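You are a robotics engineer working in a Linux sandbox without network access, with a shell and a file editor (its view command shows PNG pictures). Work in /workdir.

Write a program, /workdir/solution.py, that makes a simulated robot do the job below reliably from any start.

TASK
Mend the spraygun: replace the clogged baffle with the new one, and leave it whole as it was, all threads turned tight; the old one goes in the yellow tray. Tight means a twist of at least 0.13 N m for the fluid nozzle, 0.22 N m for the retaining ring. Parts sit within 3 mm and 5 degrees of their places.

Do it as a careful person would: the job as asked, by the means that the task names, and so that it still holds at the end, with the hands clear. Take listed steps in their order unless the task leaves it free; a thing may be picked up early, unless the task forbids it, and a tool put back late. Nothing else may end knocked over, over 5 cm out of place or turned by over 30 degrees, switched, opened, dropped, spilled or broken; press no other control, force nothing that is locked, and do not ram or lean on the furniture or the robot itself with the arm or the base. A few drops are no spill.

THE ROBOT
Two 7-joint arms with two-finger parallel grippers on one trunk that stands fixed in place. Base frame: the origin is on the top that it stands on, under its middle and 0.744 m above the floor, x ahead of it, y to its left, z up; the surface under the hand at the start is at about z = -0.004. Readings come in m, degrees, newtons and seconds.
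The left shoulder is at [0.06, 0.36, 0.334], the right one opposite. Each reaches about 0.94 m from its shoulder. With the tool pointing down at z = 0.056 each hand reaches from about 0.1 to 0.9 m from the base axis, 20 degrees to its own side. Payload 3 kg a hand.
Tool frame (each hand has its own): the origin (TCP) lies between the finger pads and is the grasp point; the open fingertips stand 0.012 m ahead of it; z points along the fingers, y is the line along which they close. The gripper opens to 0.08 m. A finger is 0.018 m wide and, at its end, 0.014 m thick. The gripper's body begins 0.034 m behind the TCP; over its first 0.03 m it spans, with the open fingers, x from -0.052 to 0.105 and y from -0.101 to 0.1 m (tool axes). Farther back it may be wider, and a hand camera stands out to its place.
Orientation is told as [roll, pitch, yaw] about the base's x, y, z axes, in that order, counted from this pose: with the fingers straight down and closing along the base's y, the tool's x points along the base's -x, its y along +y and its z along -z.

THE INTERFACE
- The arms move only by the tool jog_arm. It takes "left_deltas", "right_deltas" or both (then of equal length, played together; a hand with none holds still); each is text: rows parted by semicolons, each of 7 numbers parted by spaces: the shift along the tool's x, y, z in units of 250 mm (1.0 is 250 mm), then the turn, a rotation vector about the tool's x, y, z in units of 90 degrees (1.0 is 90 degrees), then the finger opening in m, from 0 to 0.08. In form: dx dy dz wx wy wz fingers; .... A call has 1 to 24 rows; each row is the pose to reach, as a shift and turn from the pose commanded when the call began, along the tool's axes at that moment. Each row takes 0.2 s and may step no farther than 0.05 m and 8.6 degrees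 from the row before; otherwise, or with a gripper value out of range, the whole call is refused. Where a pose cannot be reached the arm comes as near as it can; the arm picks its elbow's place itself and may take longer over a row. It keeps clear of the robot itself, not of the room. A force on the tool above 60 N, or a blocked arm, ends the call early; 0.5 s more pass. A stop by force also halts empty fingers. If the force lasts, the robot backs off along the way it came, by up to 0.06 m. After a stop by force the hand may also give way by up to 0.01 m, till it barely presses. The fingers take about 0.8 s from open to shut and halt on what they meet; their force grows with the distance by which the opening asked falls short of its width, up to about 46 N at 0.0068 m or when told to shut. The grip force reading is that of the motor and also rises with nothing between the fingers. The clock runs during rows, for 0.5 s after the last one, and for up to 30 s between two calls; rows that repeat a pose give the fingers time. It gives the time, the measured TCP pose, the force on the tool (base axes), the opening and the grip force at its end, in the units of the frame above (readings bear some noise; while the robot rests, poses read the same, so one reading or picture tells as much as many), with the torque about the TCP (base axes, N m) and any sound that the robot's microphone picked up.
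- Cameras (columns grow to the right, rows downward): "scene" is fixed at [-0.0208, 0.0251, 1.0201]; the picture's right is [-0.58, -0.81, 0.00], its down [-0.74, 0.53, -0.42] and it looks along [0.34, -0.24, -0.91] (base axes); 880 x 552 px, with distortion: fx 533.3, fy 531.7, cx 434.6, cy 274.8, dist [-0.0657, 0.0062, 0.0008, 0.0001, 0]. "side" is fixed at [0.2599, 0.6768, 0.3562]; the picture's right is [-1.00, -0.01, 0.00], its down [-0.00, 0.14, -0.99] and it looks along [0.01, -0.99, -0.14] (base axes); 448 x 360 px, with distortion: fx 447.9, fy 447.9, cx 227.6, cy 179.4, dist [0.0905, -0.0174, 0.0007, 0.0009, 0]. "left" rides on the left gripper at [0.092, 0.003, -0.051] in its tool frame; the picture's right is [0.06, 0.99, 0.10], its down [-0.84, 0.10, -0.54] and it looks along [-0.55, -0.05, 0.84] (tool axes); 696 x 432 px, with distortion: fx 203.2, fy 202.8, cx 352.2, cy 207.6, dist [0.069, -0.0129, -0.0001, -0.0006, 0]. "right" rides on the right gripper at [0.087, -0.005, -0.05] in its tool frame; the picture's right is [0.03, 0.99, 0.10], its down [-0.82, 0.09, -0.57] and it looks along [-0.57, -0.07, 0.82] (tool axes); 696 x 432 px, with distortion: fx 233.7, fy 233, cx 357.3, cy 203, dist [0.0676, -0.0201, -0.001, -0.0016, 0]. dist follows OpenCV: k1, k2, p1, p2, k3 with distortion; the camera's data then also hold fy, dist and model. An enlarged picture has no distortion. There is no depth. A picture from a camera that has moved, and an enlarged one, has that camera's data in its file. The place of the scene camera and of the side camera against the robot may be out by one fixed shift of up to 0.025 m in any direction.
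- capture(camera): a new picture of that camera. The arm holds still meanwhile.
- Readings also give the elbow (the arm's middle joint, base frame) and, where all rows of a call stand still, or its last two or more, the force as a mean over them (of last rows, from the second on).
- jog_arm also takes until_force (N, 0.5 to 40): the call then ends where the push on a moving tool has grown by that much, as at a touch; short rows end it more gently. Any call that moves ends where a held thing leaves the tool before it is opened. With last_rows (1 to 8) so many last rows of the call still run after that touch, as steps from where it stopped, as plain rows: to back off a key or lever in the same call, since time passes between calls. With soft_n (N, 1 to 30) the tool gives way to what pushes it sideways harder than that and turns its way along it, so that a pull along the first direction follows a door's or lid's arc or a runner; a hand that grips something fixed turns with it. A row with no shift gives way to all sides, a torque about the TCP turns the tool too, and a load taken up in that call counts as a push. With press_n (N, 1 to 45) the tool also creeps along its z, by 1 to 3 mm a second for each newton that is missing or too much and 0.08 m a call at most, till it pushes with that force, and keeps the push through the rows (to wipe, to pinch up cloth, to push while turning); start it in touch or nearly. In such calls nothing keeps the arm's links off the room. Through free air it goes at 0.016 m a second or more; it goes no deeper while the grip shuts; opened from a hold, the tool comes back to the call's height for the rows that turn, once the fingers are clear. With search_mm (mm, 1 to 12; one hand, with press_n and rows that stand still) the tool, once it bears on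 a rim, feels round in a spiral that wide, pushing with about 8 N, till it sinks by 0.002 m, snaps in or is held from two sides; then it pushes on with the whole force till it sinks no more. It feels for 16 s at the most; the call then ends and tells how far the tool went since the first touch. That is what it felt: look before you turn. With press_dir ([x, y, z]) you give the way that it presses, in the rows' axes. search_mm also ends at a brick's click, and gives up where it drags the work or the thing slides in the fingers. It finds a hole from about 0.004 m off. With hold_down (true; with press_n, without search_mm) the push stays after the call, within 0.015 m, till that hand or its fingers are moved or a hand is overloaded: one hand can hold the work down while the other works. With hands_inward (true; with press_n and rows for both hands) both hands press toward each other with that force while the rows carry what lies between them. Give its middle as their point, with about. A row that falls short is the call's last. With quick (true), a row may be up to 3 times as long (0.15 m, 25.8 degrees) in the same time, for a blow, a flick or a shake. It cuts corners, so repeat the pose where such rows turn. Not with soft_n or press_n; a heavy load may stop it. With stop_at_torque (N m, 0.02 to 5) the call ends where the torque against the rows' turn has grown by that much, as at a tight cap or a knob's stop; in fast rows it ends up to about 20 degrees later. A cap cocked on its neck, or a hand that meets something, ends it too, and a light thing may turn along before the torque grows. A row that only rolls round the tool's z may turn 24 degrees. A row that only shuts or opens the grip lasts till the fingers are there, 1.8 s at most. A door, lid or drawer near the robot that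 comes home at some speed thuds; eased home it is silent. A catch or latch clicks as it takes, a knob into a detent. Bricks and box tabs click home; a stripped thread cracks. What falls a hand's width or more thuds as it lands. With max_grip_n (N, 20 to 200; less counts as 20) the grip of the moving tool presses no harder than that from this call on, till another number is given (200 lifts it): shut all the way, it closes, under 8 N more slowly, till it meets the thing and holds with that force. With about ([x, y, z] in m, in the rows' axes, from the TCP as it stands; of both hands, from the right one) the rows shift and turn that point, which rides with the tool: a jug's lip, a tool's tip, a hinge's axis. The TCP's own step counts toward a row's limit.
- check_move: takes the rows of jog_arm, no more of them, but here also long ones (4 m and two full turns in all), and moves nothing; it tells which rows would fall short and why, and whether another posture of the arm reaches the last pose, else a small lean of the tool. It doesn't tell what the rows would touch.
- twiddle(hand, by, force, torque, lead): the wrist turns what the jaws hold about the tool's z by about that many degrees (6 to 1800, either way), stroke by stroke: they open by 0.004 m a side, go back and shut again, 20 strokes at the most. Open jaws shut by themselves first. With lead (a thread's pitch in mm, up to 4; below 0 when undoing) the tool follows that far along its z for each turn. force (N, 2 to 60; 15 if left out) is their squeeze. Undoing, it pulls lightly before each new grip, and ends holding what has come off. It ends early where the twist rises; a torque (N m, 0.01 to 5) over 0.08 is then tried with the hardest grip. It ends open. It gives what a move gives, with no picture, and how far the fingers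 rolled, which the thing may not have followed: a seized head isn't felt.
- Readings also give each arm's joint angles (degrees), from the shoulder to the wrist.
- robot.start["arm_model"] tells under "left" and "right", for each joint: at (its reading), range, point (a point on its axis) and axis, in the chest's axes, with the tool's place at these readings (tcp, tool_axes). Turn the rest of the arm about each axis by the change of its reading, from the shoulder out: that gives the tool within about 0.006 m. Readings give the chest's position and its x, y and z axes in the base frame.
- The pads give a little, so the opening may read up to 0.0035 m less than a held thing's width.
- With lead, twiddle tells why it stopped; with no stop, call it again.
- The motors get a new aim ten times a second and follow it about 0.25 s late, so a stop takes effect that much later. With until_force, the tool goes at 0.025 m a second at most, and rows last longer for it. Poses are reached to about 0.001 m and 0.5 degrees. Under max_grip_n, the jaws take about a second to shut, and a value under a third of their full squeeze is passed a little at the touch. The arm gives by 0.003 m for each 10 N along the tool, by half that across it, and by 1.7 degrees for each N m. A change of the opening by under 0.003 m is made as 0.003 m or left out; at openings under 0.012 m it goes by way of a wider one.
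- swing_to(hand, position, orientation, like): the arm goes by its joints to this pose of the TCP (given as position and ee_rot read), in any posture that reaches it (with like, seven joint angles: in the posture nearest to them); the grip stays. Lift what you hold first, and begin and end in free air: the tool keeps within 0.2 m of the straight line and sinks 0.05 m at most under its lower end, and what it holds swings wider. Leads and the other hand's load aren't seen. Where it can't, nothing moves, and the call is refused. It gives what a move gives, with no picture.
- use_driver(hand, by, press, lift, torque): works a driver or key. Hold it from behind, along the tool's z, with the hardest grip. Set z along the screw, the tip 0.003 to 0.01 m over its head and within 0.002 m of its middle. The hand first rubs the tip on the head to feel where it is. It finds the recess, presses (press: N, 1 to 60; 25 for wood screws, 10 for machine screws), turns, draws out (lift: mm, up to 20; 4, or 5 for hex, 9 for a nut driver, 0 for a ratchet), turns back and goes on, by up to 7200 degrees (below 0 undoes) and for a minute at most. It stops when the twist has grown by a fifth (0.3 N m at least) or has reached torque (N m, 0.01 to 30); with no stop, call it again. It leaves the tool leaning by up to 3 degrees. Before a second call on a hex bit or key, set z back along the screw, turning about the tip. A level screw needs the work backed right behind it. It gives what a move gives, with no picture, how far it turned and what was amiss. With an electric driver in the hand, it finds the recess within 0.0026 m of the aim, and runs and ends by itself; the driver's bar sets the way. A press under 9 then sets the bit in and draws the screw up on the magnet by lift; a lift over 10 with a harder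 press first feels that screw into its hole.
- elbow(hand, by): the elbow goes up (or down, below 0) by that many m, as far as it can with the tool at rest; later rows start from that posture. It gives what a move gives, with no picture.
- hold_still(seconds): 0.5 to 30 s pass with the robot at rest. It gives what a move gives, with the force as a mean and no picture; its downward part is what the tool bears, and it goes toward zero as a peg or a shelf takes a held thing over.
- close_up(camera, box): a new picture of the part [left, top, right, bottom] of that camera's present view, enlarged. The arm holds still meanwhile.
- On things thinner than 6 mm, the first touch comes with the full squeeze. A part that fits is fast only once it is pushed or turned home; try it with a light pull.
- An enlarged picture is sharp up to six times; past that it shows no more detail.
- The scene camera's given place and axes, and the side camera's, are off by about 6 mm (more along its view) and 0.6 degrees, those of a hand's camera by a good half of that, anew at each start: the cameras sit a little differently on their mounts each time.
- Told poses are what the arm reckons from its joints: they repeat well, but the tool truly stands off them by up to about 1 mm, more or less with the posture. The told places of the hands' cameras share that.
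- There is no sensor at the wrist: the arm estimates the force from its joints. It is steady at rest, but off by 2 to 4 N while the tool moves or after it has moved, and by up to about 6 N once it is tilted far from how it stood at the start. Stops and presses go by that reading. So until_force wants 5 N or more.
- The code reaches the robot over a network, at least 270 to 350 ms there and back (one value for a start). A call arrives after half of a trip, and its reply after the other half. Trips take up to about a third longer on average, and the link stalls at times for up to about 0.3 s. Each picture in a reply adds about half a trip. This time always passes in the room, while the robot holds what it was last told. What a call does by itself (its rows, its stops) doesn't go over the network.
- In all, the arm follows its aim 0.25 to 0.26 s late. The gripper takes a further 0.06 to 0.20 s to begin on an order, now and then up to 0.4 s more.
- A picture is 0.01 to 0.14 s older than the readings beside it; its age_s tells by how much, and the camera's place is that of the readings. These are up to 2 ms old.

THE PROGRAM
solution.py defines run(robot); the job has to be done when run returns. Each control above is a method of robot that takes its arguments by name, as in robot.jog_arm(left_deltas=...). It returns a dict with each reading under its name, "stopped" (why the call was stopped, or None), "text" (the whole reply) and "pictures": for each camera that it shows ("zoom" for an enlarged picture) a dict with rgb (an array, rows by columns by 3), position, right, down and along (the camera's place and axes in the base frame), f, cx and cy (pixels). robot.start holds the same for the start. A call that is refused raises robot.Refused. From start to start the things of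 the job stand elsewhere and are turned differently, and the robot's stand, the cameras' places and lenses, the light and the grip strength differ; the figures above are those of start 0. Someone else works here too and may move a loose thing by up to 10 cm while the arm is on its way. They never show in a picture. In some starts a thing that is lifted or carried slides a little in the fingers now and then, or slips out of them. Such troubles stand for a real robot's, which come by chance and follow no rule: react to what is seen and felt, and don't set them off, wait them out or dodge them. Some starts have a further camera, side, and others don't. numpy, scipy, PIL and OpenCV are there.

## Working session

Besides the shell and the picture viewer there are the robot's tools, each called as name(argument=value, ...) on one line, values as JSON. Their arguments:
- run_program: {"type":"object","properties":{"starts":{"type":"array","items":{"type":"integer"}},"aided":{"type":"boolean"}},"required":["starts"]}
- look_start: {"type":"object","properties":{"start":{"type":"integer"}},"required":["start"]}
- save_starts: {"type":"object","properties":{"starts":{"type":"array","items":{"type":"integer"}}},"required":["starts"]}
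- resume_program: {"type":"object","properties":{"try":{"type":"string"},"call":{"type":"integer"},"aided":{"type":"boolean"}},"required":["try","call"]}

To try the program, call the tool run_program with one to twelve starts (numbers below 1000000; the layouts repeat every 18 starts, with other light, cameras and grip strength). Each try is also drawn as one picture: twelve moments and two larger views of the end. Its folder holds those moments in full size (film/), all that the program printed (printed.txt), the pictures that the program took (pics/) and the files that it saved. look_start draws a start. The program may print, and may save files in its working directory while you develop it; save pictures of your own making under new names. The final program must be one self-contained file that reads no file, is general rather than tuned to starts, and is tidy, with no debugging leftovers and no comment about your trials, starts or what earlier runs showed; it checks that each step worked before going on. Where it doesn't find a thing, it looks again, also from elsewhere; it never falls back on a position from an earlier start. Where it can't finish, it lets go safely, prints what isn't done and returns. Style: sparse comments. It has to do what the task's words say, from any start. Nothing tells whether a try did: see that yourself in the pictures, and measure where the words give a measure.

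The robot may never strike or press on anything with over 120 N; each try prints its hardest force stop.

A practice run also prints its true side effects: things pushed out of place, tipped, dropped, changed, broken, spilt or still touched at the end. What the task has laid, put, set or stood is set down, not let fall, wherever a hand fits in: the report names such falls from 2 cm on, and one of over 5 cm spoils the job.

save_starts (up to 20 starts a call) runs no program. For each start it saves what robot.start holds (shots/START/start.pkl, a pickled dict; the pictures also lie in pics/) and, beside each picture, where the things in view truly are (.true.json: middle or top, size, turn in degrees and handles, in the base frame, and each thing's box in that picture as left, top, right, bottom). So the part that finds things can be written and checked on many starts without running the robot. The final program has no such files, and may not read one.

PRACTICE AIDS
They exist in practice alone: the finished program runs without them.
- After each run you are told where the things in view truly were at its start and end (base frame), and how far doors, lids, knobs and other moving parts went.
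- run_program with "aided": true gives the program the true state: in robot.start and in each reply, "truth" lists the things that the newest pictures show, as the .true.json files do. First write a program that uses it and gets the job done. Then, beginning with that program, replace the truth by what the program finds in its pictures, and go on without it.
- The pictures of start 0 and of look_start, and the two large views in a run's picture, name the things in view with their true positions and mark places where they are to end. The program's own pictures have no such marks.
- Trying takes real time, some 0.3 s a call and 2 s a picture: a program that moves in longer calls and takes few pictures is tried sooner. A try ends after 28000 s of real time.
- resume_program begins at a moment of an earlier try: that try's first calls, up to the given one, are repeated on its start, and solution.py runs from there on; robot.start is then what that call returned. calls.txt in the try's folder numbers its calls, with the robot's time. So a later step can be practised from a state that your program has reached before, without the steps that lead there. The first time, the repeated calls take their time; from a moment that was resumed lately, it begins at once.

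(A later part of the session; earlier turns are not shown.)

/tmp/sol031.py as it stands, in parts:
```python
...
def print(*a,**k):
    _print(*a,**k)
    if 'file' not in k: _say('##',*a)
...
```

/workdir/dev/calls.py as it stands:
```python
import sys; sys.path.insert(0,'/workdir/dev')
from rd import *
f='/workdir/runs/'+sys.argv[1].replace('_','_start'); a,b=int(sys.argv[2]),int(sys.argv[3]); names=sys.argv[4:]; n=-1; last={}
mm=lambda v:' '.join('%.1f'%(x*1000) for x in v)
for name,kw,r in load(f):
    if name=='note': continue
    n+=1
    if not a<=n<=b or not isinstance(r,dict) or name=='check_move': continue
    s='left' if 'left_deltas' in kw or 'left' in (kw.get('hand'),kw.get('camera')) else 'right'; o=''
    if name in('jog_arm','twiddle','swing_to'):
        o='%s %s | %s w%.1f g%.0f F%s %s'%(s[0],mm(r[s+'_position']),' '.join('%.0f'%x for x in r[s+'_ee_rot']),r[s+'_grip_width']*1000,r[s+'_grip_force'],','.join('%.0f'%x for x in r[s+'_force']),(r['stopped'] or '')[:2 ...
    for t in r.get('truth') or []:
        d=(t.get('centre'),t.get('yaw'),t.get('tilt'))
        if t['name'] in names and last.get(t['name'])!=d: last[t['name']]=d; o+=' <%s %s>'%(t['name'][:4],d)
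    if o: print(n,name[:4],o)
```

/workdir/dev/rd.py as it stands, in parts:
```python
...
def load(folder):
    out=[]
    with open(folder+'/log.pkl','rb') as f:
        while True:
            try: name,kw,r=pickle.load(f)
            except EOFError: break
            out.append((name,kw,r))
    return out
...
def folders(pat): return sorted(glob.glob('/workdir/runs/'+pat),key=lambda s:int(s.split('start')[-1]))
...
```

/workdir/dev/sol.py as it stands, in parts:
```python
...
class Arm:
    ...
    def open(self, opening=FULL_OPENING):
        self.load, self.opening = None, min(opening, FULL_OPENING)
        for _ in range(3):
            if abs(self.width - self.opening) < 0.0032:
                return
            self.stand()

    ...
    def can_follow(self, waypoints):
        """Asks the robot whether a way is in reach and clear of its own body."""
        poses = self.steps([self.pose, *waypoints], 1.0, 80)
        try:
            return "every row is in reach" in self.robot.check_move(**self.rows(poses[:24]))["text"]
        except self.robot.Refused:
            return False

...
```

run_program(starts=[108,111,113,114,115,118,120,121,122,123,124,125], aided=true)

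```text
start 108: the program ran to its end; ended at 970 s after 327 calls; force stops 0; side effects: none; picture: runs/035_start108/film.png
truly, at the start (base frame, m): baffle middle [0.107, -0.232, 0.002], turned -63.0 degrees; air cap middle [0.299, 0.026, 0.159], turned -87.0 degrees; retaining ring middle [0.299, 0.026, 0.138], turned -87.0 degrees; yellow tray top [0.174, -0.162, 0.0], turned 98.0 degrees; leaflet middle [0.584, -0.147, 0.135], turned -100.0 degrees
truly, at the end (base frame, m): baffle middle [0.299, 0.026, 0.139], turned -41.0 degrees; air cap middle [0.299, 0.026, 0.159], turned -87.0 degrees; retaining ring middle [0.299, 0.026, 0.138], turned -87.0 degrees; clogged baffle middle [0.175, -0.162, 0.005], turned -87.0 degrees; yellow tray top [0.174, -0.162, 0.0], turned 98.0 degrees
done: find the gun
done: find the new baffle
done: take the retaining ring off
done: take the air cap off
done: take the fluid nozzle out
done: put the clogged baffle in the tray
done: fit the new baffle
done: fit and tighten the fluid nozzle
done: fit the air cap
done: fit and tighten the retaining ring
done: see that the clogged baffle is in the tray

start 111: the program ran to its end; ended at 949 s after 315 calls; force stops 0; side effects: none; picture: runs/035_start111/film.png
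truly, at the start (base frame, m): baffle middle [0.077, -0.154, 0.003], turned 100.0 degrees; air cap middle [0.258, 0.016, 0.162], turned -92.0 degrees; retaining ring middle [0.258, 0.016, 0.141], turned -92.0 degrees; yellow tray top [0.257, -0.326, 0.002], turned -84.0 degrees; leaflet middle [0.534, -0.023, 0.121], turned -106.0 degrees
truly, at the end (base frame, m): air cap middle [0.258, 0.016, 0.162], turned -92.0 degrees; retaining ring middle [0.258, 0.016, 0.141], turned 151.0 degrees; clogged baffle middle [0.245, -0.349, 0.007], turned -87.0 degrees; yellow tray top [0.257, -0.326, 0.002], turned -84.0 degrees
done: find the gun
done: find the new baffle
done: take the retaining ring off
done: take the air cap off
done: take the fluid nozzle out
done: put the clogged baffle in the tray
done: fit the new baffle
done: fit and tighten the fluid nozzle
done: fit the air cap
done: fit and tighten the retaining ring
done: see that the clogged baffle is in the tray

start 113: the program ran to its end; ended at 1129 s after 395 calls; force stops 0; side effects: none; picture: runs/035_start113/film.png
truly, at the start (base frame, m): baffle middle [0.257, -0.075, 0.0], turned 80.0 degrees; air cap middle [0.297, -0.081, 0.158], turned -87.0 degrees; retaining ring middle [0.297, -0.081, 0.137], turned -87.0 degrees; yellow tray top [0.276, -0.318, -0.001], turned -124.0 degrees; leaflet middle [0.503, -0.167, 0.137], turned -84.0 degrees; cleaner tin middle [0.599, 0.3, 0.061], turned -30.0 degrees
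truly, at the end (base frame, m): baffle middle [0.297, -0.081, 0.138], turned 131.0 degrees; air cap middle [0.296, -0.081, 0.158], turned -86.0 degrees; retaining ring middle [0.297, -0.081, 0.137], turned -98.0 degrees; clogged baffle middle [0.279, -0.323, 0.004], turned 153.0 degrees; yellow tray top [0.276, -0.318, -0.001], turned -124.0 degrees
done: find the gun
done: find the new baffle
done: take the retaining ring off
done: take the air cap off
done: take the fluid nozzle out
done: put the clogged baffle in the tray
done: fit the new baffle
done: fit and tighten the fluid nozzle
the air cap slipped out of the fingers; trying again
done: fit the air cap
done: fit and tighten the retaining ring
done: see that the clogged baffle is in the tray

start 114: the program ran to its end; ended at 1103 s after 386 calls; force stops 0; side effects: none; picture: runs/035_start114/film.png
truly, at the start (base frame, m): baffle middle [0.217, -0.031, -0.003], turned 50.0 degrees; air cap middle [0.161, -0.031, 0.17], turned 130.0 degrees; retaining ring middle [0.161, -0.031, 0.147], turned 130.0 degrees; yellow tray top [0.156, 0.22, -0.004], turned -50.0 degrees
truly, at the end (base frame, m): baffle middle [0.161, -0.031, 0.148], turned 118.0 degrees; air cap middle [0.161, -0.031, 0.17], turned 130.0 degrees; retaining ring middle [0.161, -0.031, 0.147], turned -180.0 degrees; clogged baffle middle [0.157, 0.224, 0.001], turned 69.0 degrees; yellow tray top [0.156, 0.22, -0.004], turned -50.0 degrees
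done: find the gun
done: find the new baffle
done: take the retaining ring off
done: take the air cap off
done: take the fluid nozzle out
done: put the clogged baffle in the tray
done: fit the new baffle
the fluid nozzle is seated and as tight as the fingers can turn it
done: fit and tighten the fluid nozzle
done: fit the air cap
done: fit and tighten the retaining ring
done: see that the clogged baffle is in the tray

start 115: the program ran to its end; ended at 659 s after 249 calls; force stops 0; side effects: none; picture: runs/035_start115/film.png
truly, at the start (base frame, m): baffle middle [0.164, -0.258, 0.002], turned -6.0 degrees; air cap middle [0.249, -0.012, 0.176], turned -86.0 degrees; retaining ring middle [0.249, -0.012, 0.153], turned -86.0 degrees; yellow tray top [0.054, -0.161, 0.0], turned -164.0 degrees; leaflet middle [0.536, -0.016, 0.13], turned -76.0 degrees
truly, at the end (base frame, m): baffle middle [0.086, -0.239, 0.002], turned -6.0 degrees; air cap middle [0.156, 0.025, 0.013], turned -8.0 degrees; fluid nozzle middle [0.347, 0.154, 0.018], turned 20.0 degrees; retaining ring middle [0.381, -0.216, 0.009], turned -106.0 degrees; clogged baffle middle [0.056, -0.163, 0.006], turned 57.0 degrees; yellow tray top [0.054, -0.161, 0.0], turned -164.0 degrees
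done: find the gun
done: find the new baffle
done: take the retaining ring off
the air cap slipped out of the fingers; trying again
the air cap slipped out of the fingers; trying again
done: take the air cap off
done: take the fluid nozzle out
done: put the clogged baffle in the tray
no good grip was found on the new baffle; trying again
no good grip was found on the new baffle; trying again
no good grip was found on the new baffle; trying again
no good grip was found on the new baffle; trying again
no good grip was found on the new baffle; trying again
no good grip was found on the new baffle; trying again
no good grip was found on the new baffle; trying again
no good grip was found on the new baffle; trying again
no good grip was found on the new baffle; trying again
stopped: the new baffle could not be brought to its place
not done: fit the new baffle; fit and tighten the fluid nozzle; fit the air cap; fit and tighten the retaining ring; see that the clogged baffle is in the tray

start 118: the program ran to its end; ended at 1327 s after 369 calls; force stops 0; side effects: none; picture: runs/035_start118/film.png
truly, at the start (base frame, m): baffle middle [0.179, -0.077, -0.002], turned -51.0 degrees; air cap middle [0.078, -0.092, 0.16], turned 85.0 degrees; retaining ring middle [0.078, -0.092, 0.138], turned 85.0 degrees; yellow tray top [0.184, 0.132, -0.004], turned -58.0 degrees
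truly, at the end (base frame, m): baffle middle [0.078, -0.092, 0.139], turned 130.0 degrees; air cap middle [0.079, -0.092, 0.16], turned 85.0 degrees; retaining ring middle [0.078, -0.092, 0.138], turned 33.0 degrees; clogged baffle middle [0.187, 0.132, 0.002], turned 176.0 degrees; yellow tray top [0.184, 0.132, -0.004], turned -58.0 degrees
done: find the gun
done: find the new baffle
done: take the retaining ring off
done: take the air cap off
done: take the fluid nozzle out
done: put the clogged baffle in the tray
done: fit the new baffle
done: fit and tighten the fluid nozzle
done: fit the air cap
done: fit and tighten the retaining ring
done: see that the clogged baffle is in the tray

start 120: the program ran to its end; ended at 978 s after 318 calls; force stops 0; side effects: none; picture: runs/035_start120/film.png
truly, at the start (base frame, m): baffle middle [0.31, -0.06, 0.003], turned -169.0 degrees; air cap middle [0.136, -0.025, 0.169], turned -50.0 degrees; retaining ring middle [0.136, -0.025, 0.147], turned -50.0 degrees; yellow tray top [0.038, -0.165, 0.001], turned -99.0 degrees; leaflet middle [0.412, 0.073, 0.137], turned -53.0 degrees
truly, at the end (base frame, m): baffle middle [0.136, -0.026, 0.147], turned -108.0 degrees; air cap middle [0.136, -0.025, 0.169], turned -50.0 degrees; retaining ring middle [0.136, -0.025, 0.147], turned -123.0 degrees; clogged baffle middle [0.042, -0.147, 0.007], turned -124.0 degrees; yellow tray top [0.038, -0.165, 0.001], turned -99.0 degrees
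done: find the gun
done: find the new baffle
done: take the retaining ring off
done: take the air cap off
done: take the fluid nozzle out
done: put the clogged baffle in the tray
done: fit the new baffle
done: fit and tighten the fluid nozzle
done: fit the air cap
done: fit and tighten the retaining ring
done: see that the clogged baffle is in the tray

start 121: the program ran to its end; ended at 1002 s after 334 calls; force stops 0; side effects: none; picture: runs/035_start121/film.png
truly, at the start (base frame, m): baffle middle [0.157, -0.221, 0.004], turned -143.0 degrees; air cap middle [0.117, -0.02, 0.179], turned -50.0 degrees; retaining ring middle [0.117, -0.02, 0.156], turned -50.0 degrees; yellow tray top [0.347, -0.317, 0.002], turned -42.0 degrees; leaflet middle [0.382, 0.1, 0.137], turned -44.0 degrees
truly, at the end (base frame, m): baffle middle [0.118, -0.021, 0.156], turned -20.0 degrees; air cap middle [0.117, -0.02, 0.179], turned -51.0 degrees; retaining ring middle [0.117, -0.02, 0.156], turned -28.0 degrees; clogged baffle middle [0.351, -0.318, 0.008], turned -110.0 degrees; yellow tray top [0.347, -0.317, 0.002], turned -42.0 degrees
done: find the gun
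done: find the new baffle
done: take the retaining ring off
done: take the air cap off
done: take the fluid nozzle out
done: put the clogged baffle in the tray
done: fit the new baffle
done: fit and tighten the fluid nozzle
done: fit the air cap
the retaining ring slipped out of the fingers; trying again
done: fit and tighten the retaining ring
done: see that the clogged baffle is in the tray

start 122: the program ran to its end; ended at 993 s after 314 calls; force stops 0; side effects: none; picture: runs/035_start122/film.png
truly, at the start (base frame, m): baffle middle [0.148, -0.007, -0.001], turned 147.0 degrees; air cap middle [0.256, 0.022, 0.177], turned -89.0 degrees; retaining ring middle [0.256, 0.022, 0.154], turned -89.0 degrees; yellow tray top [0.241, -0.318, -0.003], turned -81.0 degrees; leaflet middle [0.529, -0.019, 0.126], turned -103.0 degrees
truly, at the end (base frame, m): baffle middle [0.257, 0.023, 0.154], turned 67.0 degrees; air cap middle [0.257, 0.023, 0.177], turned -88.0 degrees; retaining ring middle [0.256, 0.022, 0.154], turned -106.0 degrees; clogged baffle middle [0.237, -0.294, 0.003], turned -73.0 degrees; yellow tray top [0.241, -0.319, -0.003], turned -81.0 degrees
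done: find the gun
done: find the new baffle
done: take the retaining ring off
done: take the air cap off
done: take the fluid nozzle out
done: put the clogged baffle in the tray
done: fit the new baffle
done: fit and tighten the fluid nozzle
done: fit the air cap
done: fit and tighten the retaining ring
done: see that the clogged baffle is in the tray

start 123: the program ran to its end; ended at 917 s after 314 calls; force stops 0; side effects: none; picture: runs/035_start123/film.png
truly, at the start (base frame, m): baffle middle [0.024, -0.121, 0.001], turned -161.0 degrees; air cap middle [0.167, 0.014, 0.174], turned -85.0 degrees; retaining ring middle [0.167, 0.014, 0.151], turned -85.0 degrees; yellow tray top [0.221, -0.288, -0.001], turned -59.0 degrees; leaflet middle [0.447, -0.145, 0.118], turned -76.0 degrees
truly, at the end (base frame, m): baffle middle [0.167, 0.015, 0.151], turned -41.0 degrees; air cap middle [0.167, 0.014, 0.174], turned -85.0 degrees; retaining ring middle [0.167, 0.014, 0.151], turned 158.0 degrees; clogged baffle middle [0.222, -0.283, 0.004], turned -55.0 degrees; yellow tray top [0.221, -0.288, -0.001], turned -59.0 degrees
done: find the gun
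done: find the new baffle
done: take the retaining ring off
done: take the air cap off
done: take the fluid nozzle out
done: put the clogged baffle in the tray
done: fit the new baffle
done: fit and tighten the fluid nozzle
done: fit the air cap
done: fit and tighten the retaining ring
done: see that the clogged baffle is in the tray

start 124: the program ran to its end; ended at 941 s after 318 calls; force stops 0; side effects: none; picture: runs/035_start124/film.png
truly, at the start (base frame, m): baffle middle [0.178, -0.064, 0.0], turned -133.0 degrees; air cap middle [0.283, -0.008, 0.166], turned -93.0 degrees; retaining ring middle [0.283, -0.008, 0.144], turned -93.0 degrees; yellow tray top [0.22, -0.302, -0.001], turned -125.0 degrees; leaflet middle [0.505, -0.289, 0.117], turned -90.0 degrees
truly, at the end (base frame, m): baffle middle [0.283, -0.008, 0.144], turned 121.0 degrees; air cap middle [0.283, -0.008, 0.166], turned -93.0 degrees; retaining ring middle [0.283, -0.008, 0.144], turned 174.0 degrees; clogged baffle middle [0.231, -0.285, 0.004], turned 88.0 degrees; yellow tray top [0.22, -0.303, -0.001], turned -125.0 degrees
done: find the gun
done: find the new baffle
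done: take the retaining ring off
done: take the air cap off
done: take the fluid nozzle out
done: put the clogged baffle in the tray
done: fit the new baffle
done: fit and tighten the fluid nozzle
done: fit the air cap
done: fit and tighten the retaining ring
done: see that the clogged baffle is in the tray

start 125: the program ran to its end; ended at 909 s after 310 calls; force stops 0; side effects: none; picture: runs/035_start125/film.png
truly, at the start (base frame, m): baffle middle [0.174, -0.092, -0.001], turned 37.0 degrees; air cap middle [0.245, -0.012, 0.161], turned -87.0 degrees; retaining ring middle [0.245, -0.012, 0.14], turned -87.0 degrees; yellow tray top [0.305, -0.28, -0.003], turned -103.0 degrees; leaflet middle [0.544, -0.104, 0.118], turned -99.0 degrees
truly, at the end (base frame, m): baffle middle [0.246, -0.012, 0.14], turned -53.0 degrees; air cap middle [0.246, -0.012, 0.161], turned -87.0 degrees; retaining ring middle [0.245, -0.012, 0.14], turned -109.0 degrees; clogged baffle middle [0.307, -0.282, 0.002], turned -57.0 degrees; yellow tray top [0.305, -0.28, -0.003], turned -103.0 degrees
done: find the gun
done: find the new baffle
done: take the retaining ring off
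done: take the air cap off
done: take the fluid nozzle out
done: put the clogged baffle in the tray
done: fit the new baffle
done: fit and tighten the fluid nozzle
done: fit the air cap
done: fit and tighten the retaining ring
done: see that the clogged baffle is in the tray
```

```bash
cd /workdir; cp -r dev/src dev/src_v5; cat dev/tw2.py; python3 dev/tw2.py '035_*' | cut -c1-420; grep -n "twiddle" runs/035_start114/debug.txt | cut -c1-220
```

```text
import sys; sys.path.insert(0,'/workdir/dev')
from rd import *
for f in folders(sys.argv[1]):
    out=[]; prev=None
    for name,kw,r in load(f):
        if name=='twiddle' and isinstance(r,dict):
            st=r['stopped'] or ''
            out.append('%s%d>%d%s@%.1f'%('' if prev=='twiddle' else '| ',kw['by'],r.get('fingers rolled',0),'T' if 'torque' in st else 'off' if 'come off' in st else '?'+st[:30] if st else '',r[kw['hand']+'_position'][2]*1000))
        if name in('twiddle','close_up'): prev=name
    print(f[-7:],' '.join(out))
tart108 | -1080>-731@152.8 -1080>-720off@160.4 | -1080>-910off@168.9 | 900>900@160.6 240>87T@161.2 60>1T@161.0 | 900>900@152.4 310>310@151.6 240>61T@150.8 60>2T@150.6
tart111 | -1080>-870@156.2 -1080>-180off@161.7 | -1080>-870@165.5 -1080>-360off@170.8 | 900>900@163.8 240>168T@163.7 60>1T@163.5 | 900>900@152.7 240>109T@152.7 60>2T@152.5
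tart113 | -1080>-871@153.6 -1080>-180off@158.5 | -1080>-870@162.2 -1080>-360off@167.9 | 900>900@160.4 436>388T@158.6 60>0T@158.5 | 900>900@149.9 240>11T@149.7 60>1T@149.6
tart114 | -1080>-870@164.3 -1080>-390off@170.4 | -1080>-860off@176.8 | 900>900@174.4 900>680?the grip shut on nothing@187.7 900>0?the jaws are shut, and hold no@187.7 900>0?the jaws are shut, and hold no@187.7 900>0?the jaws are shut, and hold no@187.7 900>0?the jaws are shut, and hold no@187.7 900>0?the jaws are shut, and hold no@187.7 900>0?the jaws are shut, and hold no@187.7 900>0?the jaws are shut, and hold no@1
tart115 | -1080>-721@168.4 -1080>-540off@174.6 | -1080>-900off@184.4
tart118 | -1080>-233@151.6 -1080>-291@153.1 -1080>-235?the arm has no room for the st@154.1 -1080>-351@155.2 -1080>-290off@160.6 | -1080>-369@163.3 -1080>-377@163.1 -1080>-330off@168.5 | 900>854T@161.2 60>1T@161.0 | 900>900@151.9 588>390T@149.8 60>0?the arm has no room for the st@149.8 60>1T@149.8
tart120 | -1080>-861@163.1 -1080>-200off@168.7 | -1080>-910off@179.5 | 900>900@170.2 152>152@169.7 240>34T@169.7 60>1T@169.7 | 900>900@159.5 240>110T@159.1 60>0T@158.9
tart121 | -1080>-860@172.0 -1080>-190off@177.3 | -1080>-910@182.6 -1080>-180off@188.0 | 900>900@178.4 240>11T@178.1 60>1T@177.9 | 900>890@169.3 168>42T@168.5 60>8T@168.1
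tart122 | -1080>-870@170.4 -1080>-233?it turns too hard, or the stro@171.2 90>90@171.4 -1080>-250off@176.8 | -1080>-910@179.7 -1080>-360off@185.7 | 900>900@178.1 343>205T@177.2 60>0T@177.3 | 900>900@166.3 240>175T@165.3 60>2T@165.1
tart123 | -1080>-731@167.7 -1080>-360off@174.3 | -1080>-860off@181.5 | 900>900@175.1 254>63T@174.7 60>0T@174.6 | 900>900@162.6 240>103T@162.1 60>1T@162.1
tart124 | -1080>-681@158.7 -1080>-540off@165.1 | -1080>-870off@173.1 | 900>900@164.2 240>144T@163.9 60>8T@163.9 | 900>900@156.3 139>139@155.3 240>111T@155.2 60>1T@155.0
tart125 | -1080>-860@155.8 -1080>-180off@160.6 | -1080>-860@165.1 -1080>-360off@170.6 | 900>900@162.2 240>240@161.6 240>32T@161.5 60>0T@161.4 | 900>900@152.8 240>11T@152.6 60>2T@152.4
25:[83] twiddle left {'by': -1080, 'force': 60, 'lead': -1.25} (870.0, '') [161.  -30.6 164.3] w 64.5
26:[84] twiddle left {'by': -1080, 'force': 60, 'lead': -1.25} (390.0, 'it has come off its thread and is still held') [161.8 -30.2 170.4] w 42.3
64:[161] twiddle left {'by': -1080, 'force': 60, 'lead': -1.0} (860.0, 'it has come off its thread and is still held') [160.8 -30.4 176.8] w 17.9
131:[301] twiddle right {'torque': 0.2, 'by': 900, 'force': 25, 'lead': 1.0} (900.0, '') [160.4 -31.  174.4] w 29.9
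132:[302] twiddle right {'torque': 0.2, 'by': 900, 'force': 25, 'lead': 1.0} (680.0, 'the grip shut on nothing') [161.1 -32.3 187.7] w 0.0
133:[303] twiddle right {'torque': 0.2, 'by': 900, 'force': 25, 'lead': 1.0} (0.0, 'the jaws are shut, and hold nothing') [161.  -32.3 187.7] w 0.0
134:[304] twiddle right {'torque': 0.2, 'by': 900, 'force': 25, 'lead': 1.0} (0.0, 'the jaws are shut, and hold nothing') [161.  -32.3 187.7] w 0.0
135:[305] twiddle right {'torque': 0.2, 'by': 900, 'force': 25, 'lead': 1.0} (0.0, 'the jaws are shut, and hold nothing') [161.  -32.3 187.7] w 0.0
136:[306] twiddle right {'torque': 0.2, 'by': 900, 'force': 25, 'lead': 1.0} (0.0, 'the jaws are shut, and hold nothing') [161.  -32.3 187.7] w 0.0
137:[307] twiddle right {'torque': 0.2, 'by': 900, 'force': 25, 'lead': 1.0} (0.0, 'the jaws are shut, and hold nothing') [161.  -32.3 187.7] w 0.0
138:[308] twiddle right {'torque': 0.2, 'by': 900, 'force': 25, 'lead': 1.0} (0.0, 'the jaws are shut, and hold nothing') [161.  -32.3 187.7] w 0.0
139:[309] twiddle right {'torque': 0.2, 'by': 900, 'force': 25, 'lead': 1.0} (0.0, 'the jaws are shut, and hold nothing') [161.  -32.3 187.7] w 0.0
171:[374] twiddle right {'torque': 0.36, 'by': 900, 'force': 25, 'lead': 1.25} (900.0, '') [160.8 -31.5 163.3] w 64.9
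172:[375] twiddle right {'torque': 0.36, 'by': 843, 'force': 25, 'lead': 1.25} (219.0, 'the twist at the wrist rose to the torque asked for') [160.6 -31.6 164.9] w 64.0
173:[376] twiddle right {'torque': 0.36, 'by': 60, 'force': 45, 'lead': 0.2} (2.0, 'the twist at the wrist rose to the torque asked for') [160.7 -31.6 164.6] w 64.0
```

```bash
cd /workdir && tail -32 runs/035_start115/debug.txt | cut -c1-200; ls runs/035_start115/pics | tail -12; ls runs/035_start115/film
```

```text
[231] ## done: put the clogged baffle in the tray
[232] sight_loose baffle sup 0.81 o [  86.2 -238.2   -3. ] d [0.1 1.4 0.3] lean 0.9 yaw 9.0 s 1.115 rng 0.16 n 27 t 0.5
[232] fetch new baffle t 2.1
[232] ## no good grip was found on the new baffle; trying again
[234] sight_loose baffle sup 0.81 o [  86.2 -238.2   -3. ] d [ 0.  -0.1  0.3] lean 0.9 yaw 9.0 s 1.115 rng 0.16 n 27 t 0.5
[234] fetch new baffle t 2.1
[234] ## no good grip was found on the new baffle; trying again
[236] sight_loose baffle sup 0.81 o [  86.2 -238.2   -3. ] d [ 0.1 -0.1  0.3] lean 0.9 yaw 9.0 s 1.115 rng 0.16 n 27 t 0.5
[236] fetch new baffle t 2.2
[236] ## no good grip was found on the new baffle; trying again
[238] sight_loose baffle sup 0.81 o [  86.2 -238.2   -3. ] d [ 0.1 -0.1  0.3] lean 1.0 yaw 9.0 s 1.115 rng 0.16 n 27 t 0.5
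[238] fetch new baffle t 2.2
[238] ## no good grip was found on the new baffle; trying again
[240] sight_loose baffle sup 0.81 o [  86.2 -238.2   -3. ] d [ 0.  -0.1  0.3] lean 0.9 yaw 9.0 s 1.115 rng 0.16 n 27 t 0.5
[240] fetch new baffle t 2.2
[240] ## no good grip was found on the new baffle; trying again
[241] sight_loose baffle sup 0.81 o [  86.2 -238.2   -3. ] d [ 0.  -0.1  0.3] lean 0.9 yaw 9.0 s 1.115 rng 0.16 n 27 t 0.5
[241] fetch new baffle t 2.2
[241] ## no good grip was found on the new baffle; trying again
[242] sight_loose baffle sup 0.82 o [  86.2 -238.2   -3. ] d [ 0.  -0.1  0.3] lean 0.9 yaw 9.0 s 1.115 rng 0.16 n 27 t 0.5
[242] fetch new baffle t 2.0
[242] ## no good grip was found on the new baffle; trying again
[243] sight_loose baffle sup 0.81 o [  86.2 -238.2   -3. ] d [ 0.1 -0.1  0.3] lean 0.9 yaw 9.0 s 1.115 rng 0.16 n 27 t 0.5
[243] fetch new baffle t 2.1
[243] ## no good grip was found on the new baffle; trying again
[244] sight_loose baffle sup 0.81 o [  86.2 -238.2   -3. ] d [ 0.1 -0.1  0.3] lean 0.9 yaw 9.0 s 1.115 rng 0.16 n 27 t 0.5
[244] fetch new baffle t 2.1
[244] ## no good grip was found on the new baffle; trying again
[245] sight_loose baffle sup 0.81 o [  86.2 -238.2   -3. ] d [ 0.  -0.1  0.3] lean 0.9 yaw 9.0 s 1.115 rng 0.16 n 27 t 0.5
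[245] ## stopped: the new baffle could not be brought to its place
[245] ## not done: fit the new baffle; fit and tighten the fluid nozzle; fit the air cap; fit and tighten the retaining ring; see that the clogged baffle is in the tray
[249] cpu 122.969515183
275_zoom.json
275_zoom.png
276_zoom.json
276_zoom.png
277_zoom.json
277_zoom.png
278_zoom.json
278_zoom.png
279_zoom.json
279_zoom.png
280_zoom.json
280_zoom.png
00_0s.png
01_18s.png
02_38s.png
03_70s.png
04_101s.png
05_120s.png
06_145s.png
07_174s.png
08_314s.png
09_390s.png
10_550s.png
11_659s.png
```

View /workdir/runs/035_start115/film.png

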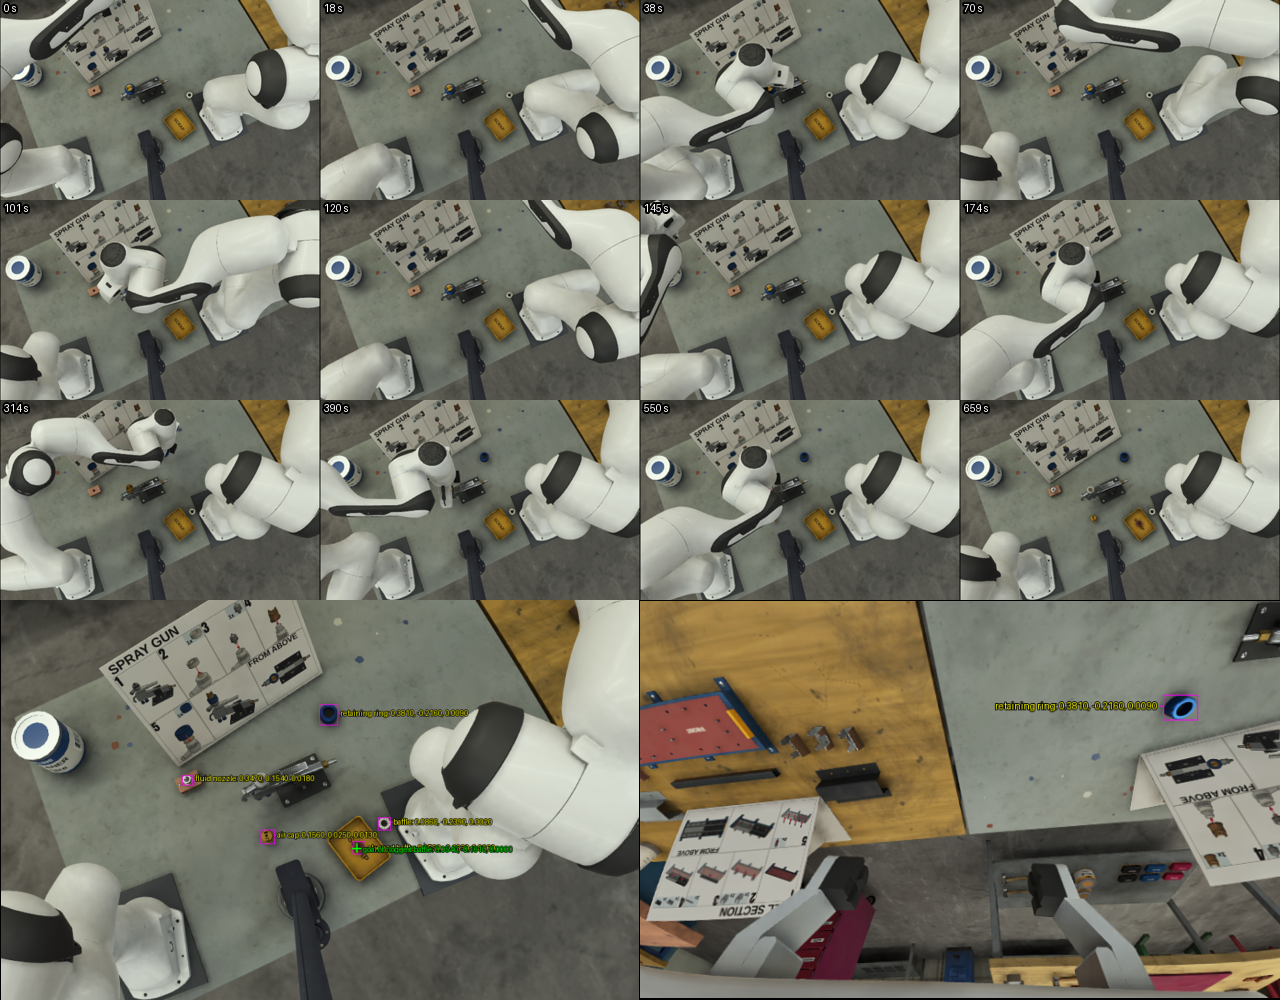

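```bash
cd /workdir && cat dev/rd.py | head -30; cat > /tmp/t6.py <<'E'
import sys; sys.path.insert(0,'/workdir/dev')
from rd import *
for f in folders(sys.argv[1]):
    prev=None; out=[]
    for name,kw,r in load(f):
        if not isinstance(r,dict): continue
        if name=='twiddle' and kw['by']>200 and r.get('fingers rolled',0)>100:
            h=kw['hand']; out.append('%s r%d dz%.1f(%.1f) F%.1f>%.1f'%(h[0],r['fingers rolled'],(r[h+'_position'][2]-prev[h+'_position'][2])*1000,-kw['lead']*r['fingers rolled']/360,prev[h+'_force'][2],r[h+'_force'][2]))
        if 'left_force' in r: prev=r
    print(f[-12:],' | '.join(out))
E
python3 /tmp/t6.py '035_*'; python3 /tmp/t6.py '030_*'; python3 dev/calls.py 035_114 284 303 | cut -c1-220; sed -n 118,131p runs/035_start114/debug.txt | cut -c1-200
```

```text
import pickle,glob,cv2,numpy as np,sys
sys.path.insert(0,'/workdir/dev')
def load(folder):
    out=[]
    with open(folder+'/log.pkl','rb') as f:
        while True:
            try: name,kw,r=pickle.load(f)
            except EOFError: break
            out.append((name,kw,r))
    return out
def dec(r):
    r=dict(r); r['pictures']={c:{**p,'rgb':cv2.imdecode(p['rgb'],1) if p['rgb'].ndim<3 else p['rgb']} for c,p in r.get('pictures',{}).items()}
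    return r
def folders(pat): return sorted(glob.glob('/workdir/runs/'+pat),key=lambda s:int(s.split('start')[-1]))
COL=folders('019_*')+folders('020_*')+folders('021_*')
def tagged(log):
    """(tag, kw, readings, reply) for each picture call"""
    rd={}; tag=None; tk={}; out=[]
    for name,kw,r in log:
        if name=='note': tag,tk=r,kw; continue
        if isinstance(r,dict):
            rd.update({k:v for k,v in r.items() if k.startswith(('left_','right_'))})
            if name in('capture','close_up'): out.append((tag,tk,dict(rd),kw,r))
    return out
def truth(log):
    T={}
    for name,kw,r in log:
        if isinstance(r,dict):
            for t in r.get('truth',[]) or []: T.setdefault(t['name'],t)
    return T
035_start108 l r900 dz-3.0(-2.5) F0.6>-0.7 | l r900 dz-4.7(-3.1) F-0.1>-0.6 | l r310 dz-0.8(-1.1) F-0.6>0.9
035_start111 l r900 dz-2.5(-2.5) F0.8>0.1 | l r168 dz-0.1(-0.1) F0.1>1.0 | l r900 dz-4.8(-3.1) F0.4>-0.3 | l r109 dz0.0(-0.1) F-0.3>1.0
035_start113 l r900 dz-2.5(-2.5) F-0.6>0.6 | l r388 dz-1.8(-1.1) F0.6>-0.5 | r r900 dz-4.0(-3.1) F-0.7>-0.8
035_start114 r r900 dz1.1(-2.5) F-0.5>-0.8 | r r680 dz13.3(-1.9) F-0.8>-0.3 | r r900 dz-0.7(-3.1) F1.8>-0.5 | r r219 dz1.6(-0.8) F-0.5>-1.3
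035_start115 
035_start118 r r854 dz-2.2(-2.4) F2.7>0.2 | r r900 dz-3.4(-3.1) F2.5>1.4 | r r390 dz-2.1(-1.4) F1.4>1.5
035_start120 r r900 dz-2.8(-2.5) F2.4>1.5 | r r900 dz-4.5(-3.1) F2.2>1.3 | r r110 dz-0.4(-0.1) F1.3>1.2
035_start121 r r900 dz-3.9(-2.5) F-0.4>-2.1 | r r890 dz-3.9(-3.1) F-1.1>-0.9
035_start122 l r900 dz-2.6(-2.5) F1.2>-0.3 | l r205 dz-0.9(-0.6) F-0.3>0.6 | l r900 dz-4.9(-3.1) F-0.4>-0.3 | l r175 dz-1.0(-0.1) F-0.3>-0.6
035_start123 l r900 dz-2.3(-2.5) F1.4>3.4 | l r900 dz-5.3(-3.1) F1.2>1.3 | l r103 dz-0.5(-0.1) F1.3>0.7
035_start124 l r900 dz-4.8(-2.5) F-1.1>-0.8 | l r144 dz-0.3(-0.1) F-0.8>-0.1 | l r900 dz-4.9(-3.1) F-0.6>-0.1 | l r111 dz-0.1(-0.1) F-0.2>0.2
035_start125 l r900 dz-3.7(-2.5) F1.2>0.0 | l r240 dz-0.6(-0.1) F0.0>-0.1 | l r900 dz-4.4(-3.1) F-1.5>1.2
s/030_start0 
s/030_start1 l r900 dz-2.4(-2.5) F-0.4>-1.4 | l r370 dz-0.4(-1.0) F-1.4>-1.5 | l r171 dz-0.1(-0.5) F-1.5>-1.8 | l r900 dz-3.6(-3.1) F-0.7>-1.5
s/030_start2 l r900 dz-3.1(-2.5) F-2.5>-1.5 | l r108 dz-0.4(-0.1) F-1.5>-1.5 | l r900 dz-3.5(-3.1) F-2.1>-2.1 | l r219 dz-1.5(-0.8) F-2.1>-2.7
s/030_start5 l r900 dz-2.9(-2.5) F0.1>-0.4 | l r351 dz-0.5(-1.0) F-0.4>0.9 | r r900 dz-4.1(-3.1) F1.1>1.4
s/030_start6 r r855 dz-2.7(-2.4) F1.7>0.2 | r r900 dz-3.0(-3.1) F1.0>-1.0 | r r201 dz-1.8(-0.7) F-1.0>-0.4
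s/030_start7 l r900 dz-3.9(-2.5) F2.2>-0.3 | l r240 dz0.1(-0.1) F-0.3>-0.6 | l r114 dz-1.3(-0.1) F-0.6>-0.4 | l r900 dz-5.0(-3.1) F1.6>-0.7 | l r223 dz-0.2(-0.8) F-0.7>0.6
s/030_start8 l r882 dz-3.6(-2.5) F-0.5>-1.3 | l r900 dz-4.3(-3.1) F1.2>-0.4 | l r202 dz-0.9(-0.7) F-0.4>-0.7
s/030_start9 l r900 dz-3.2(-2.5) F2.2>0.1 | l r240 dz0.2(-0.1) F0.1>0.7 | r r900 dz-4.3(-3.1) F-0.3>-0.6
/030_start10 r r900 dz-4.0(-2.5) F-1.1>-0.3 | r r900 dz-4.4(-3.1) F0.2>-1.0 | r r261 dz-1.4(-0.9) F-1.0>-0.9 | r r155 dz-0.2(-0.1) F-0.9>-0.8
/030_start11 l r900 dz-2.0(-2.5) F1.5>2.1 | l r118 dz-0.7(-0.3) F2.1>1.8 | l r900 dz-4.9(-3.1) F2.6>1.1 | l r128 dz0.2(-0.1) F1.1>1.3
/030_start13 r r900 dz-3.1(-2.5) F1.1>0.2 | r r900 dz-5.0(-3.1) F-0.3>0.0
/030_start15 l r900 dz-3.2(-2.5) F0.1>0.7 | l r900 dz-4.5(-3.1) F1.4>-0.1 | l r103 dz-0.4(-0.1) F-0.1>0.9
286 jog_ r 162.6 -33.2 239.9 | -0 -9 120 w18.1 g35 F-1,1,-1 
288 jog_ r 162.1 -33.4 239.7 | 0 -10 120 w18.1 g35 F-2,1,-1 
289 jog_ r 160.8 -32.4 224.5 | 0 -10 120 w18.1 g35 F0,1,1 
290 jog_ r 160.2 -32.0 185.3 | 0 -10 120 w18.1 g35 F-2,1,-0 
291 jog_ r 160.8 -31.3 174.3 | -0 -9 120 w18.1 g35 F0,2,2 stopped in row 9 (righ
292 jog_ r 159.9 -31.4 174.3 | -0 -9 120 w31.1 g0 F-1,2,1 
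293 jog_ r 161.0 -34.3 239.7 | 0 -10 120 w31.1 g0 F1,1,0 
296 jog_ r 159.8 -31.3 237.4 | 0 -0 120 w31.1 g0 F-2,-1,0 
298 jog_ r 160.1 -31.2 238.9 | -0 0 120 w31.1 g0 F0,-0,-0 
299 jog_ r 160.3 -31.0 223.6 | -0 0 120 w31.1 g0 F-0,2,-0 
300 jog_ r 160.1 -30.6 173.3 | -0 0 120 w31.1 g0 F-1,2,-0 
301 twid r 160.4 -31.0 174.4 | 0 -0 119 w29.9 g0 F-0,2,-1 
302 twid r 161.1 -32.3 187.7 | -1 -0 159 w0.0 g0 F-1,0,-0 the grip shut on nothi
303 twid r 161.0 -32.3 187.7 | -1 -0 159 w0.0 g0 F-1,-0,-0 the jaws are shut, and
[277] reach_for fluid nozzle right 5 0.0 [157.3 222.8  26.6 120.  -10. ] [-62.9 -33.  143.4 121.5  50.2  32.8 -76.7] t 1.9
[278] sight_loose nozzle sup 0.47 o [156.3 225.7  -2.8] d [0.1 2.3 0.2] lean 0.9 yaw 31.5 s 1.111 rng 0.15 n 75 t 0.9
[282] shut right w 18.1 34.2 [158.  222.6  26.5]
[284] sight_in_hand nozzle sup 0.49 o [ 3.   0.2 26.1] d [-0.4  0.2  0.7] lean -10.3 yaw -151.5 s 1.111 rng 0.10 n 21 t 0.4
[284] look_in_hand => o [ 3.4  0.2 25.6] lean -9.5
[286] carry OnGun 10 [160.5 -31.5 174.6 120.   -9.5]
[287] sight_in_hand nozzle sup 0.51 o [ 3.  -0.1 26.2] d [-0.4 -0.3  0.6] lean -10.3 yaw 177.1 s 1.111 rng 0.10 n 21 t 0.4
[287] look_in_hand => o [ 3.5 -0.2 25.8] lean -9.8
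[291] feel right TOUCH [0.6 0.4 5.4] [0.1 2.  1.5]
[291] lower OnGun True off [ 0.6  0.4 -0.4] [160.2 -31.7 174.7 120.   -9.8]
[294] sight_on_gun nozzle sup 0.45 o [160.4 -30.5 147.5] d [0.5 0.3 1.8] lean 0.4 yaw 128.4 s 1.111 rng 0.15 n 12 t 0.4
[296] reach_for fluid nozzle right 0 0.0 [160.4 -30.7 172.6 120.    0. ] [-69.2  36.1 139.1 161.1 -29.1  51.4 -25.3]
[297] sight_on_gun nozzle sup 0.42 o [160.3 -30.6 148.3] d [0.4 0.3 2.6] lean 0.2 yaw 153.3 s 1.111 rng 0.15 n 12 t 0.5
[301] twiddle right {'torque': 0.2, 'by': 900, 'force': 25, 'lead': 1.0} (900.0, '') [160.4 -31.  174.4] w 29.9
```

```bash
cd /workdir && cat > /tmp/t7.py <<'E'
import sys; sys.path.insert(0,'/workdir/dev')
from rd import *
import pickle
for pat in ['019_*','020_*','021_*','025_*','026_*','030_*','031_*','035_*']:
  n=0
  for f in folders(pat):
    n+=1; last={}; i=0
    try: fh=open(f+'/log.pkl','rb')
    except: continue
    pos=None; near={}
    while True:
        try: name,kw,r=pickle.load(fh)
        except Exception: break
        if name=='note': continue
        i+=1
        if not isinstance(r,dict): continue
        if 'left_position' in r:
            for k,c in last.items():
                for h in('left','right'):
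                    if np.linalg.norm(np.array(r[h+'_position'])-c)<.04: near[k]=True
        for t in r.get('truth') or []:
            c=t.get('centre') or t.get('top')
            if c is None: continue
            c=np.array(c); k=t['name']
            if k in last and np.linalg.norm(c-last[k])>.015:
                if not near.get(k) and abs(c[2]-last[k][2])<.003 and c[2]<.05: print(f[-13:],i,r.get('time_s'),k,last[k],c,round(np.linalg.norm(c-last[k]),3))
                near[k]=False
            last[k]=c
  print(pat,n)
E
python3 /tmp/t7.py
```

```text
019_* 1
020_* 9
021_* 8
s/025_start39 117 300.4 air cap [0.294 0.137 0.011] [0.34  0.219 0.011] 0.094
025_* 1
026_* 12
030_* 12
ns/031_start0 70 None baffle [ 0.097 -0.229  0.002] [ 0.041 -0.217  0.002] 0.057
ns/031_start2 113 307.3 air cap [0.388 0.069 0.007] [0.417 0.065 0.007] 0.029
ns/031_start3 260 763.5 air cap [0.373 0.068 0.014] [0.418 0.101 0.014] 0.056
ns/031_start3 310 857.0 retaining ring [ 0.016 -0.135  0.018] [-0.11  -0.201  0.015] 0.142
ns/031_start3 312 None retaining ring [-0.878 -0.427 -0.722] [-1.029 -0.466 -0.722] 0.156
ns/031_start3 313 862.7 retaining ring [-1.029 -0.466 -0.722] [-1.855 -0.679 -0.722] 0.853
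ns/031_start3 314 None retaining ring [-1.855 -0.679 -0.722] [-1.964 -0.708 -0.722] 0.113
ns/031_start3 315 None retaining ring [-1.964 -0.708 -0.722] [-2.529 -0.854 -0.722] 0.584
ns/031_start3 316 None retaining ring [-2.529 -0.854 -0.722] [-2.632 -0.881 -0.722] 0.106
ns/031_start3 317 None retaining ring [-2.632 -0.881 -0.722] [-2.732 -0.906 -0.722] 0.103
ns/031_start3 318 None retaining ring [-2.732 -0.906 -0.722] [-2.941 -0.96  -0.722] 0.216
ns/031_start3 319 None retaining ring [-2.941 -0.96  -0.722] [-3.069 -0.993 -0.722] 0.132
ns/031_start3 320 None retaining ring [-3.069 -0.993 -0.722] [-3.137 -1.011 -0.722] 0.07
ns/031_start3 321 None retaining ring [-3.137 -1.011 -0.722] [-3.159 -1.017 -0.722] 0.023
ns/031_start6 153 382.0 baffle [ 0.217 -0.031 -0.003] [ 0.214 -0.089 -0.003] 0.058
ns/031_start6 154 None baffle [ 0.214 -0.089 -0.003] [ 0.213 -0.106 -0.003] 0.017
031_* 12
/035_start115 69 134.7 baffle [ 0.164 -0.258  0.002] [ 0.112 -0.246  0.002] 0.053
/035_start115 70 None baffle [ 0.112 -0.246  0.002] [ 0.086 -0.239  0.002] 0.027
035_* 12
```

```bash
cd /workdir && ls runs/031_start17 runs/035_start114; grep -rl "turned back" runs/*/*.txt runs/*/*.json 2>/dev/null | head; cat > /tmp/t8.py <<'E'
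import sys; sys.path.insert(0,'/workdir/dev')
from rd import *
k=0
for name,kw,r in load('/workdir/runs/035_start108'):
    if name=='twiddle' and kw['by']>0:
        k+=1
        if k in(2,3): print(kw,r['text'][:1500],[x for x in r if not x.startswith(('left','right'))]); print()
E
python3 /tmp/t8.py; for s in 108 114 118 121 124; do grep -n twiddle runs/035_start$s/calls.txt | cut -c1-130 | tail -7; echo; done; ls runs | grep -v "^03[015]\|^026\|^02[01]" | tr '\n' ' '
```

```text
runs/031_start17:
calls.txt
debug.txt
film
film.png
fit
log.pkl
pics
printed.txt
solution.py

runs/035_start114:
calls.txt
debug.txt
film
film.png
fit
log.pkl
pics
printed.txt
solution.py
{'hand': 'left', 'torque': 0.2, 'by': 240, 'force': 45, 'lead': 0.2} time_s: 681.7
left_position: [0.2994, 0.0253, 0.1612]
left_ee_rot: [0.1, 0.4, -152.3]
left_force: [-0.9, 2.1, 1.4]
left_mean force: [-0.71, 1.93, 1.24]
left_moment: [-0.02, -0.01, 0.04]
left_grip_width: 0.0269
left_grip_force: 0.0
left_joint angles: [-45.7, 33.3, 94.5, 150.3, -51.0, 45.3, -61.8]
left_elbow: [0.236, 0.4231, 0.602]
right_position: [0.3004, -0.6601, 0.4603]
right_ee_rot: [0.1, 0.0, -5.8]
right_force: [-0.6, 0.2, 1.1]
right_mean force: [-0.53, 0.11, 1.07]
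right_moment: [-0.11, -0.09, -0.13]
right_grip_width: 0.0799
right_grip_force: 0.1
right_joint angles: [-50.3, -31.6, -0.8, 130.7, -0.4, 81.0, -45.1]
right_elbow: [-0.0021, -0.287, 0.6459]
chest position: [-0.0001, -0.0, 0.3339]
chest axes: [[1.0, 0.0, 0.0], [0.0, 1.0, 0.0], [0.0, 0.0, 1.0]]
fingers rolled: 87.0
strokes: 3
stopped: the twist at the wrist rose to the torque asked for ['stopped', 'text', 'time_s', 'chest position', 'chest axes', 'fingers rolled', 'strokes', 'truth', 'pictures']

{'hand': 'left', 'torque': 0.2, 'by': 60, 'force': 45, 'lead': 0.2} time_s: 693.4
left_position: [0.2997, 0.0254, 0.161]
left_ee_rot: [0.1, 0.5, -153.7]
left_force: [-1.1, -0.5, -0.5]
left_mean force: [-1.01, -0.36, -0.54]
left_moment: [0.03, -0.03, 0.24]
left_grip_width: 0.0264
left_grip_force: 0.0
left_joint angles: [-45.6, 33.7, 94.4, 150.2, -51.5, 45.6, -62.8]
left_elbow: [0.238, 0.424, 0.6011]
right_position: [0.3004, -0.6601, 0.4603]
right_ee_rot: [0.1, 0.0, -5.8]
right_force: [-1.0, 0.1, 1.4]
right_mean force: [-0.91, 0.21, 1.36]
right_moment: [-0.07, -0.11, -0.09]
right_grip_width: 0.0799
right_grip_force: 0.1
right_joint angles: [-50.3, -31.6, -0.8, 130.7, -0.4, 81.0, -45.1]
right_elbow: [-0.0021, -0.287, 0.6459]
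chest position: [-0.0001, -0.0, 0.3339]
chest axes: [[1.0, 0.0, 0.0], [0.0, 1.0, 0.0], [0.0, 0.0, 1.0]]
fingers rolled: 1.0
strokes: 2
stopped: the twist at the wrist rose to the torque asked for ['stopped', 'text', 'time_s', 'chest position', 'chest axes', 'fingers rolled', 'strokes', 'truth', 'pictures']

237:237 658.5 s twiddle
238:238 681.7 s twiddle
239:239 693.4 s twiddle
314:314 882.1 s twiddle
315:315 912.2 s twiddle
316:316 936.4 s twiddle
317:317 949.1 s twiddle

306:306 845.5 s twiddle
307:307 847.9 s twiddle
308:308 850.2 s twiddle
309:309 852.7 s twiddle
374:374 1036.0 s twiddle
375:375 1066.8 s twiddle
376:376 1080.7 s twiddle

154:154 737.6 s twiddle
291:291 1052.2 s twiddle
292:292 1064.3 s twiddle
354:354 1244.0 s twiddle
355:355 1286.7 s twiddle
356:356 1291.1 s twiddle
359:359 1306.7 s twiddle

142:142 443.8 s twiddle
248:248 721.3 s twiddle
249:249 734.6 s twiddle
250:250 747.4 s twiddle
322:322 940.2 s twiddle
323:323 966.8 s twiddle
324:324 980.7 s twiddle

233:233 647.1 s twiddle
234:234 672.4 s twiddle
235:235 685.0 s twiddle
305:305 869.9 s twiddle
306:306 879.1 s twiddle
307:307 905.8 s twiddle
308:308 919.7 s twiddle

002_start0 004_start0 005_start0 006_start0 007_start0 008_start0 009_start0 010_start0 011_start0 012_start0 013_start0 014_start0 015_start0 016_start0 017_start0 019_start36 022_start39 023_start39 024_start36 024_start38 024_start39 025_start39 027_start0 027_start13 027_start8 028_start0 029_start0 032_start14 033_start17 034_start17 
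```

```bash
cd /workdir && cat > /tmp/t9.py <<'E'
import sys,re; sys.path.insert(0,'/workdir/dev')
from rd import *
seen={}
for pat in('030_*','031_*','035_*'):
  for f in folders(pat):
    for name,kw,r in load(f):
        if name=='check_move' and isinstance(r,dict) and 'every row' not in r['text']:
            k=re.sub(r'[-\d.]+','#',r['text'])[:160]
            seen.setdefault(k,[]).append((f[-12:],r['text'][:700]))
for k,v in list(seen.items())[:7]: print(len(v),v[0],'\n')
E
python3 /tmp/t9.py; cat dev/t_drop.py
```

```text
import sys; sys.path.insert(0,'/workdir/dev')
from mock import *
def scenario(seed,verbose=False):
    rng=np.random.default_rng(seed); n=seed%18; R,J,B=make(n); J.ATTEMPTS=6
    name=['ring','cap','nozzle','old','new'][seed//18%5]; part=getattr(B,name); out=[]
    lean=rng.choice(part.leans,p={'ring':[.5,.3,.2],'cap':[.3,.5,.15,.05],'nozzle':[.5,.45,.05]}.get(name,[.8,.2]))
    def drop(q):
        while True:
            p=B.gun.origin+[*rng.normal(0,.06,2),0]; c=[b for b in q.resting(B.floor(p),B.scale) if abs(b.lean-lean)<1]; b=c[rng.integers(len(c))]
            if p[0]>-.01 and min(s.distance(b.world(b.shape.skin)+UP*.001).min() for s in B.solids([q])+MAST+PEDESTALS)>0: out.append(B.gun.local(p)[:2].round()); return b
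    grab=R.grab
    def g(k):
        grab(k)
        if R.held[1] is part and not out: R.drops[R.picks]=drop; R.log.clear()
    R.grab=g
    steps=J.steps(); keep={'ring':[0,2,9],'cap':[0,2,3,8],'nozzle':[0,2,3,4,5,6,7],'old':[0,2,3,4,5],'new':[0,2,3,4,5,6]}[name]; J.steps=lambda:[steps[i] for i in keep]
    ok,said,t=play(R,J)
    if not ok or verbose or len(R.log)>7: print(seed,n,name,lean,out,'OK' if ok else 'FAIL','cpu %.0f'%t,''.join(R.log)[:200],[s[:44] for s in said[1:2]],flush=True)
    else: print('.',end='',flush=True)
if __name__=='__main__':
    for seed in eval(sys.argv[1]): scenario(seed,len(sys.argv)>2)
```

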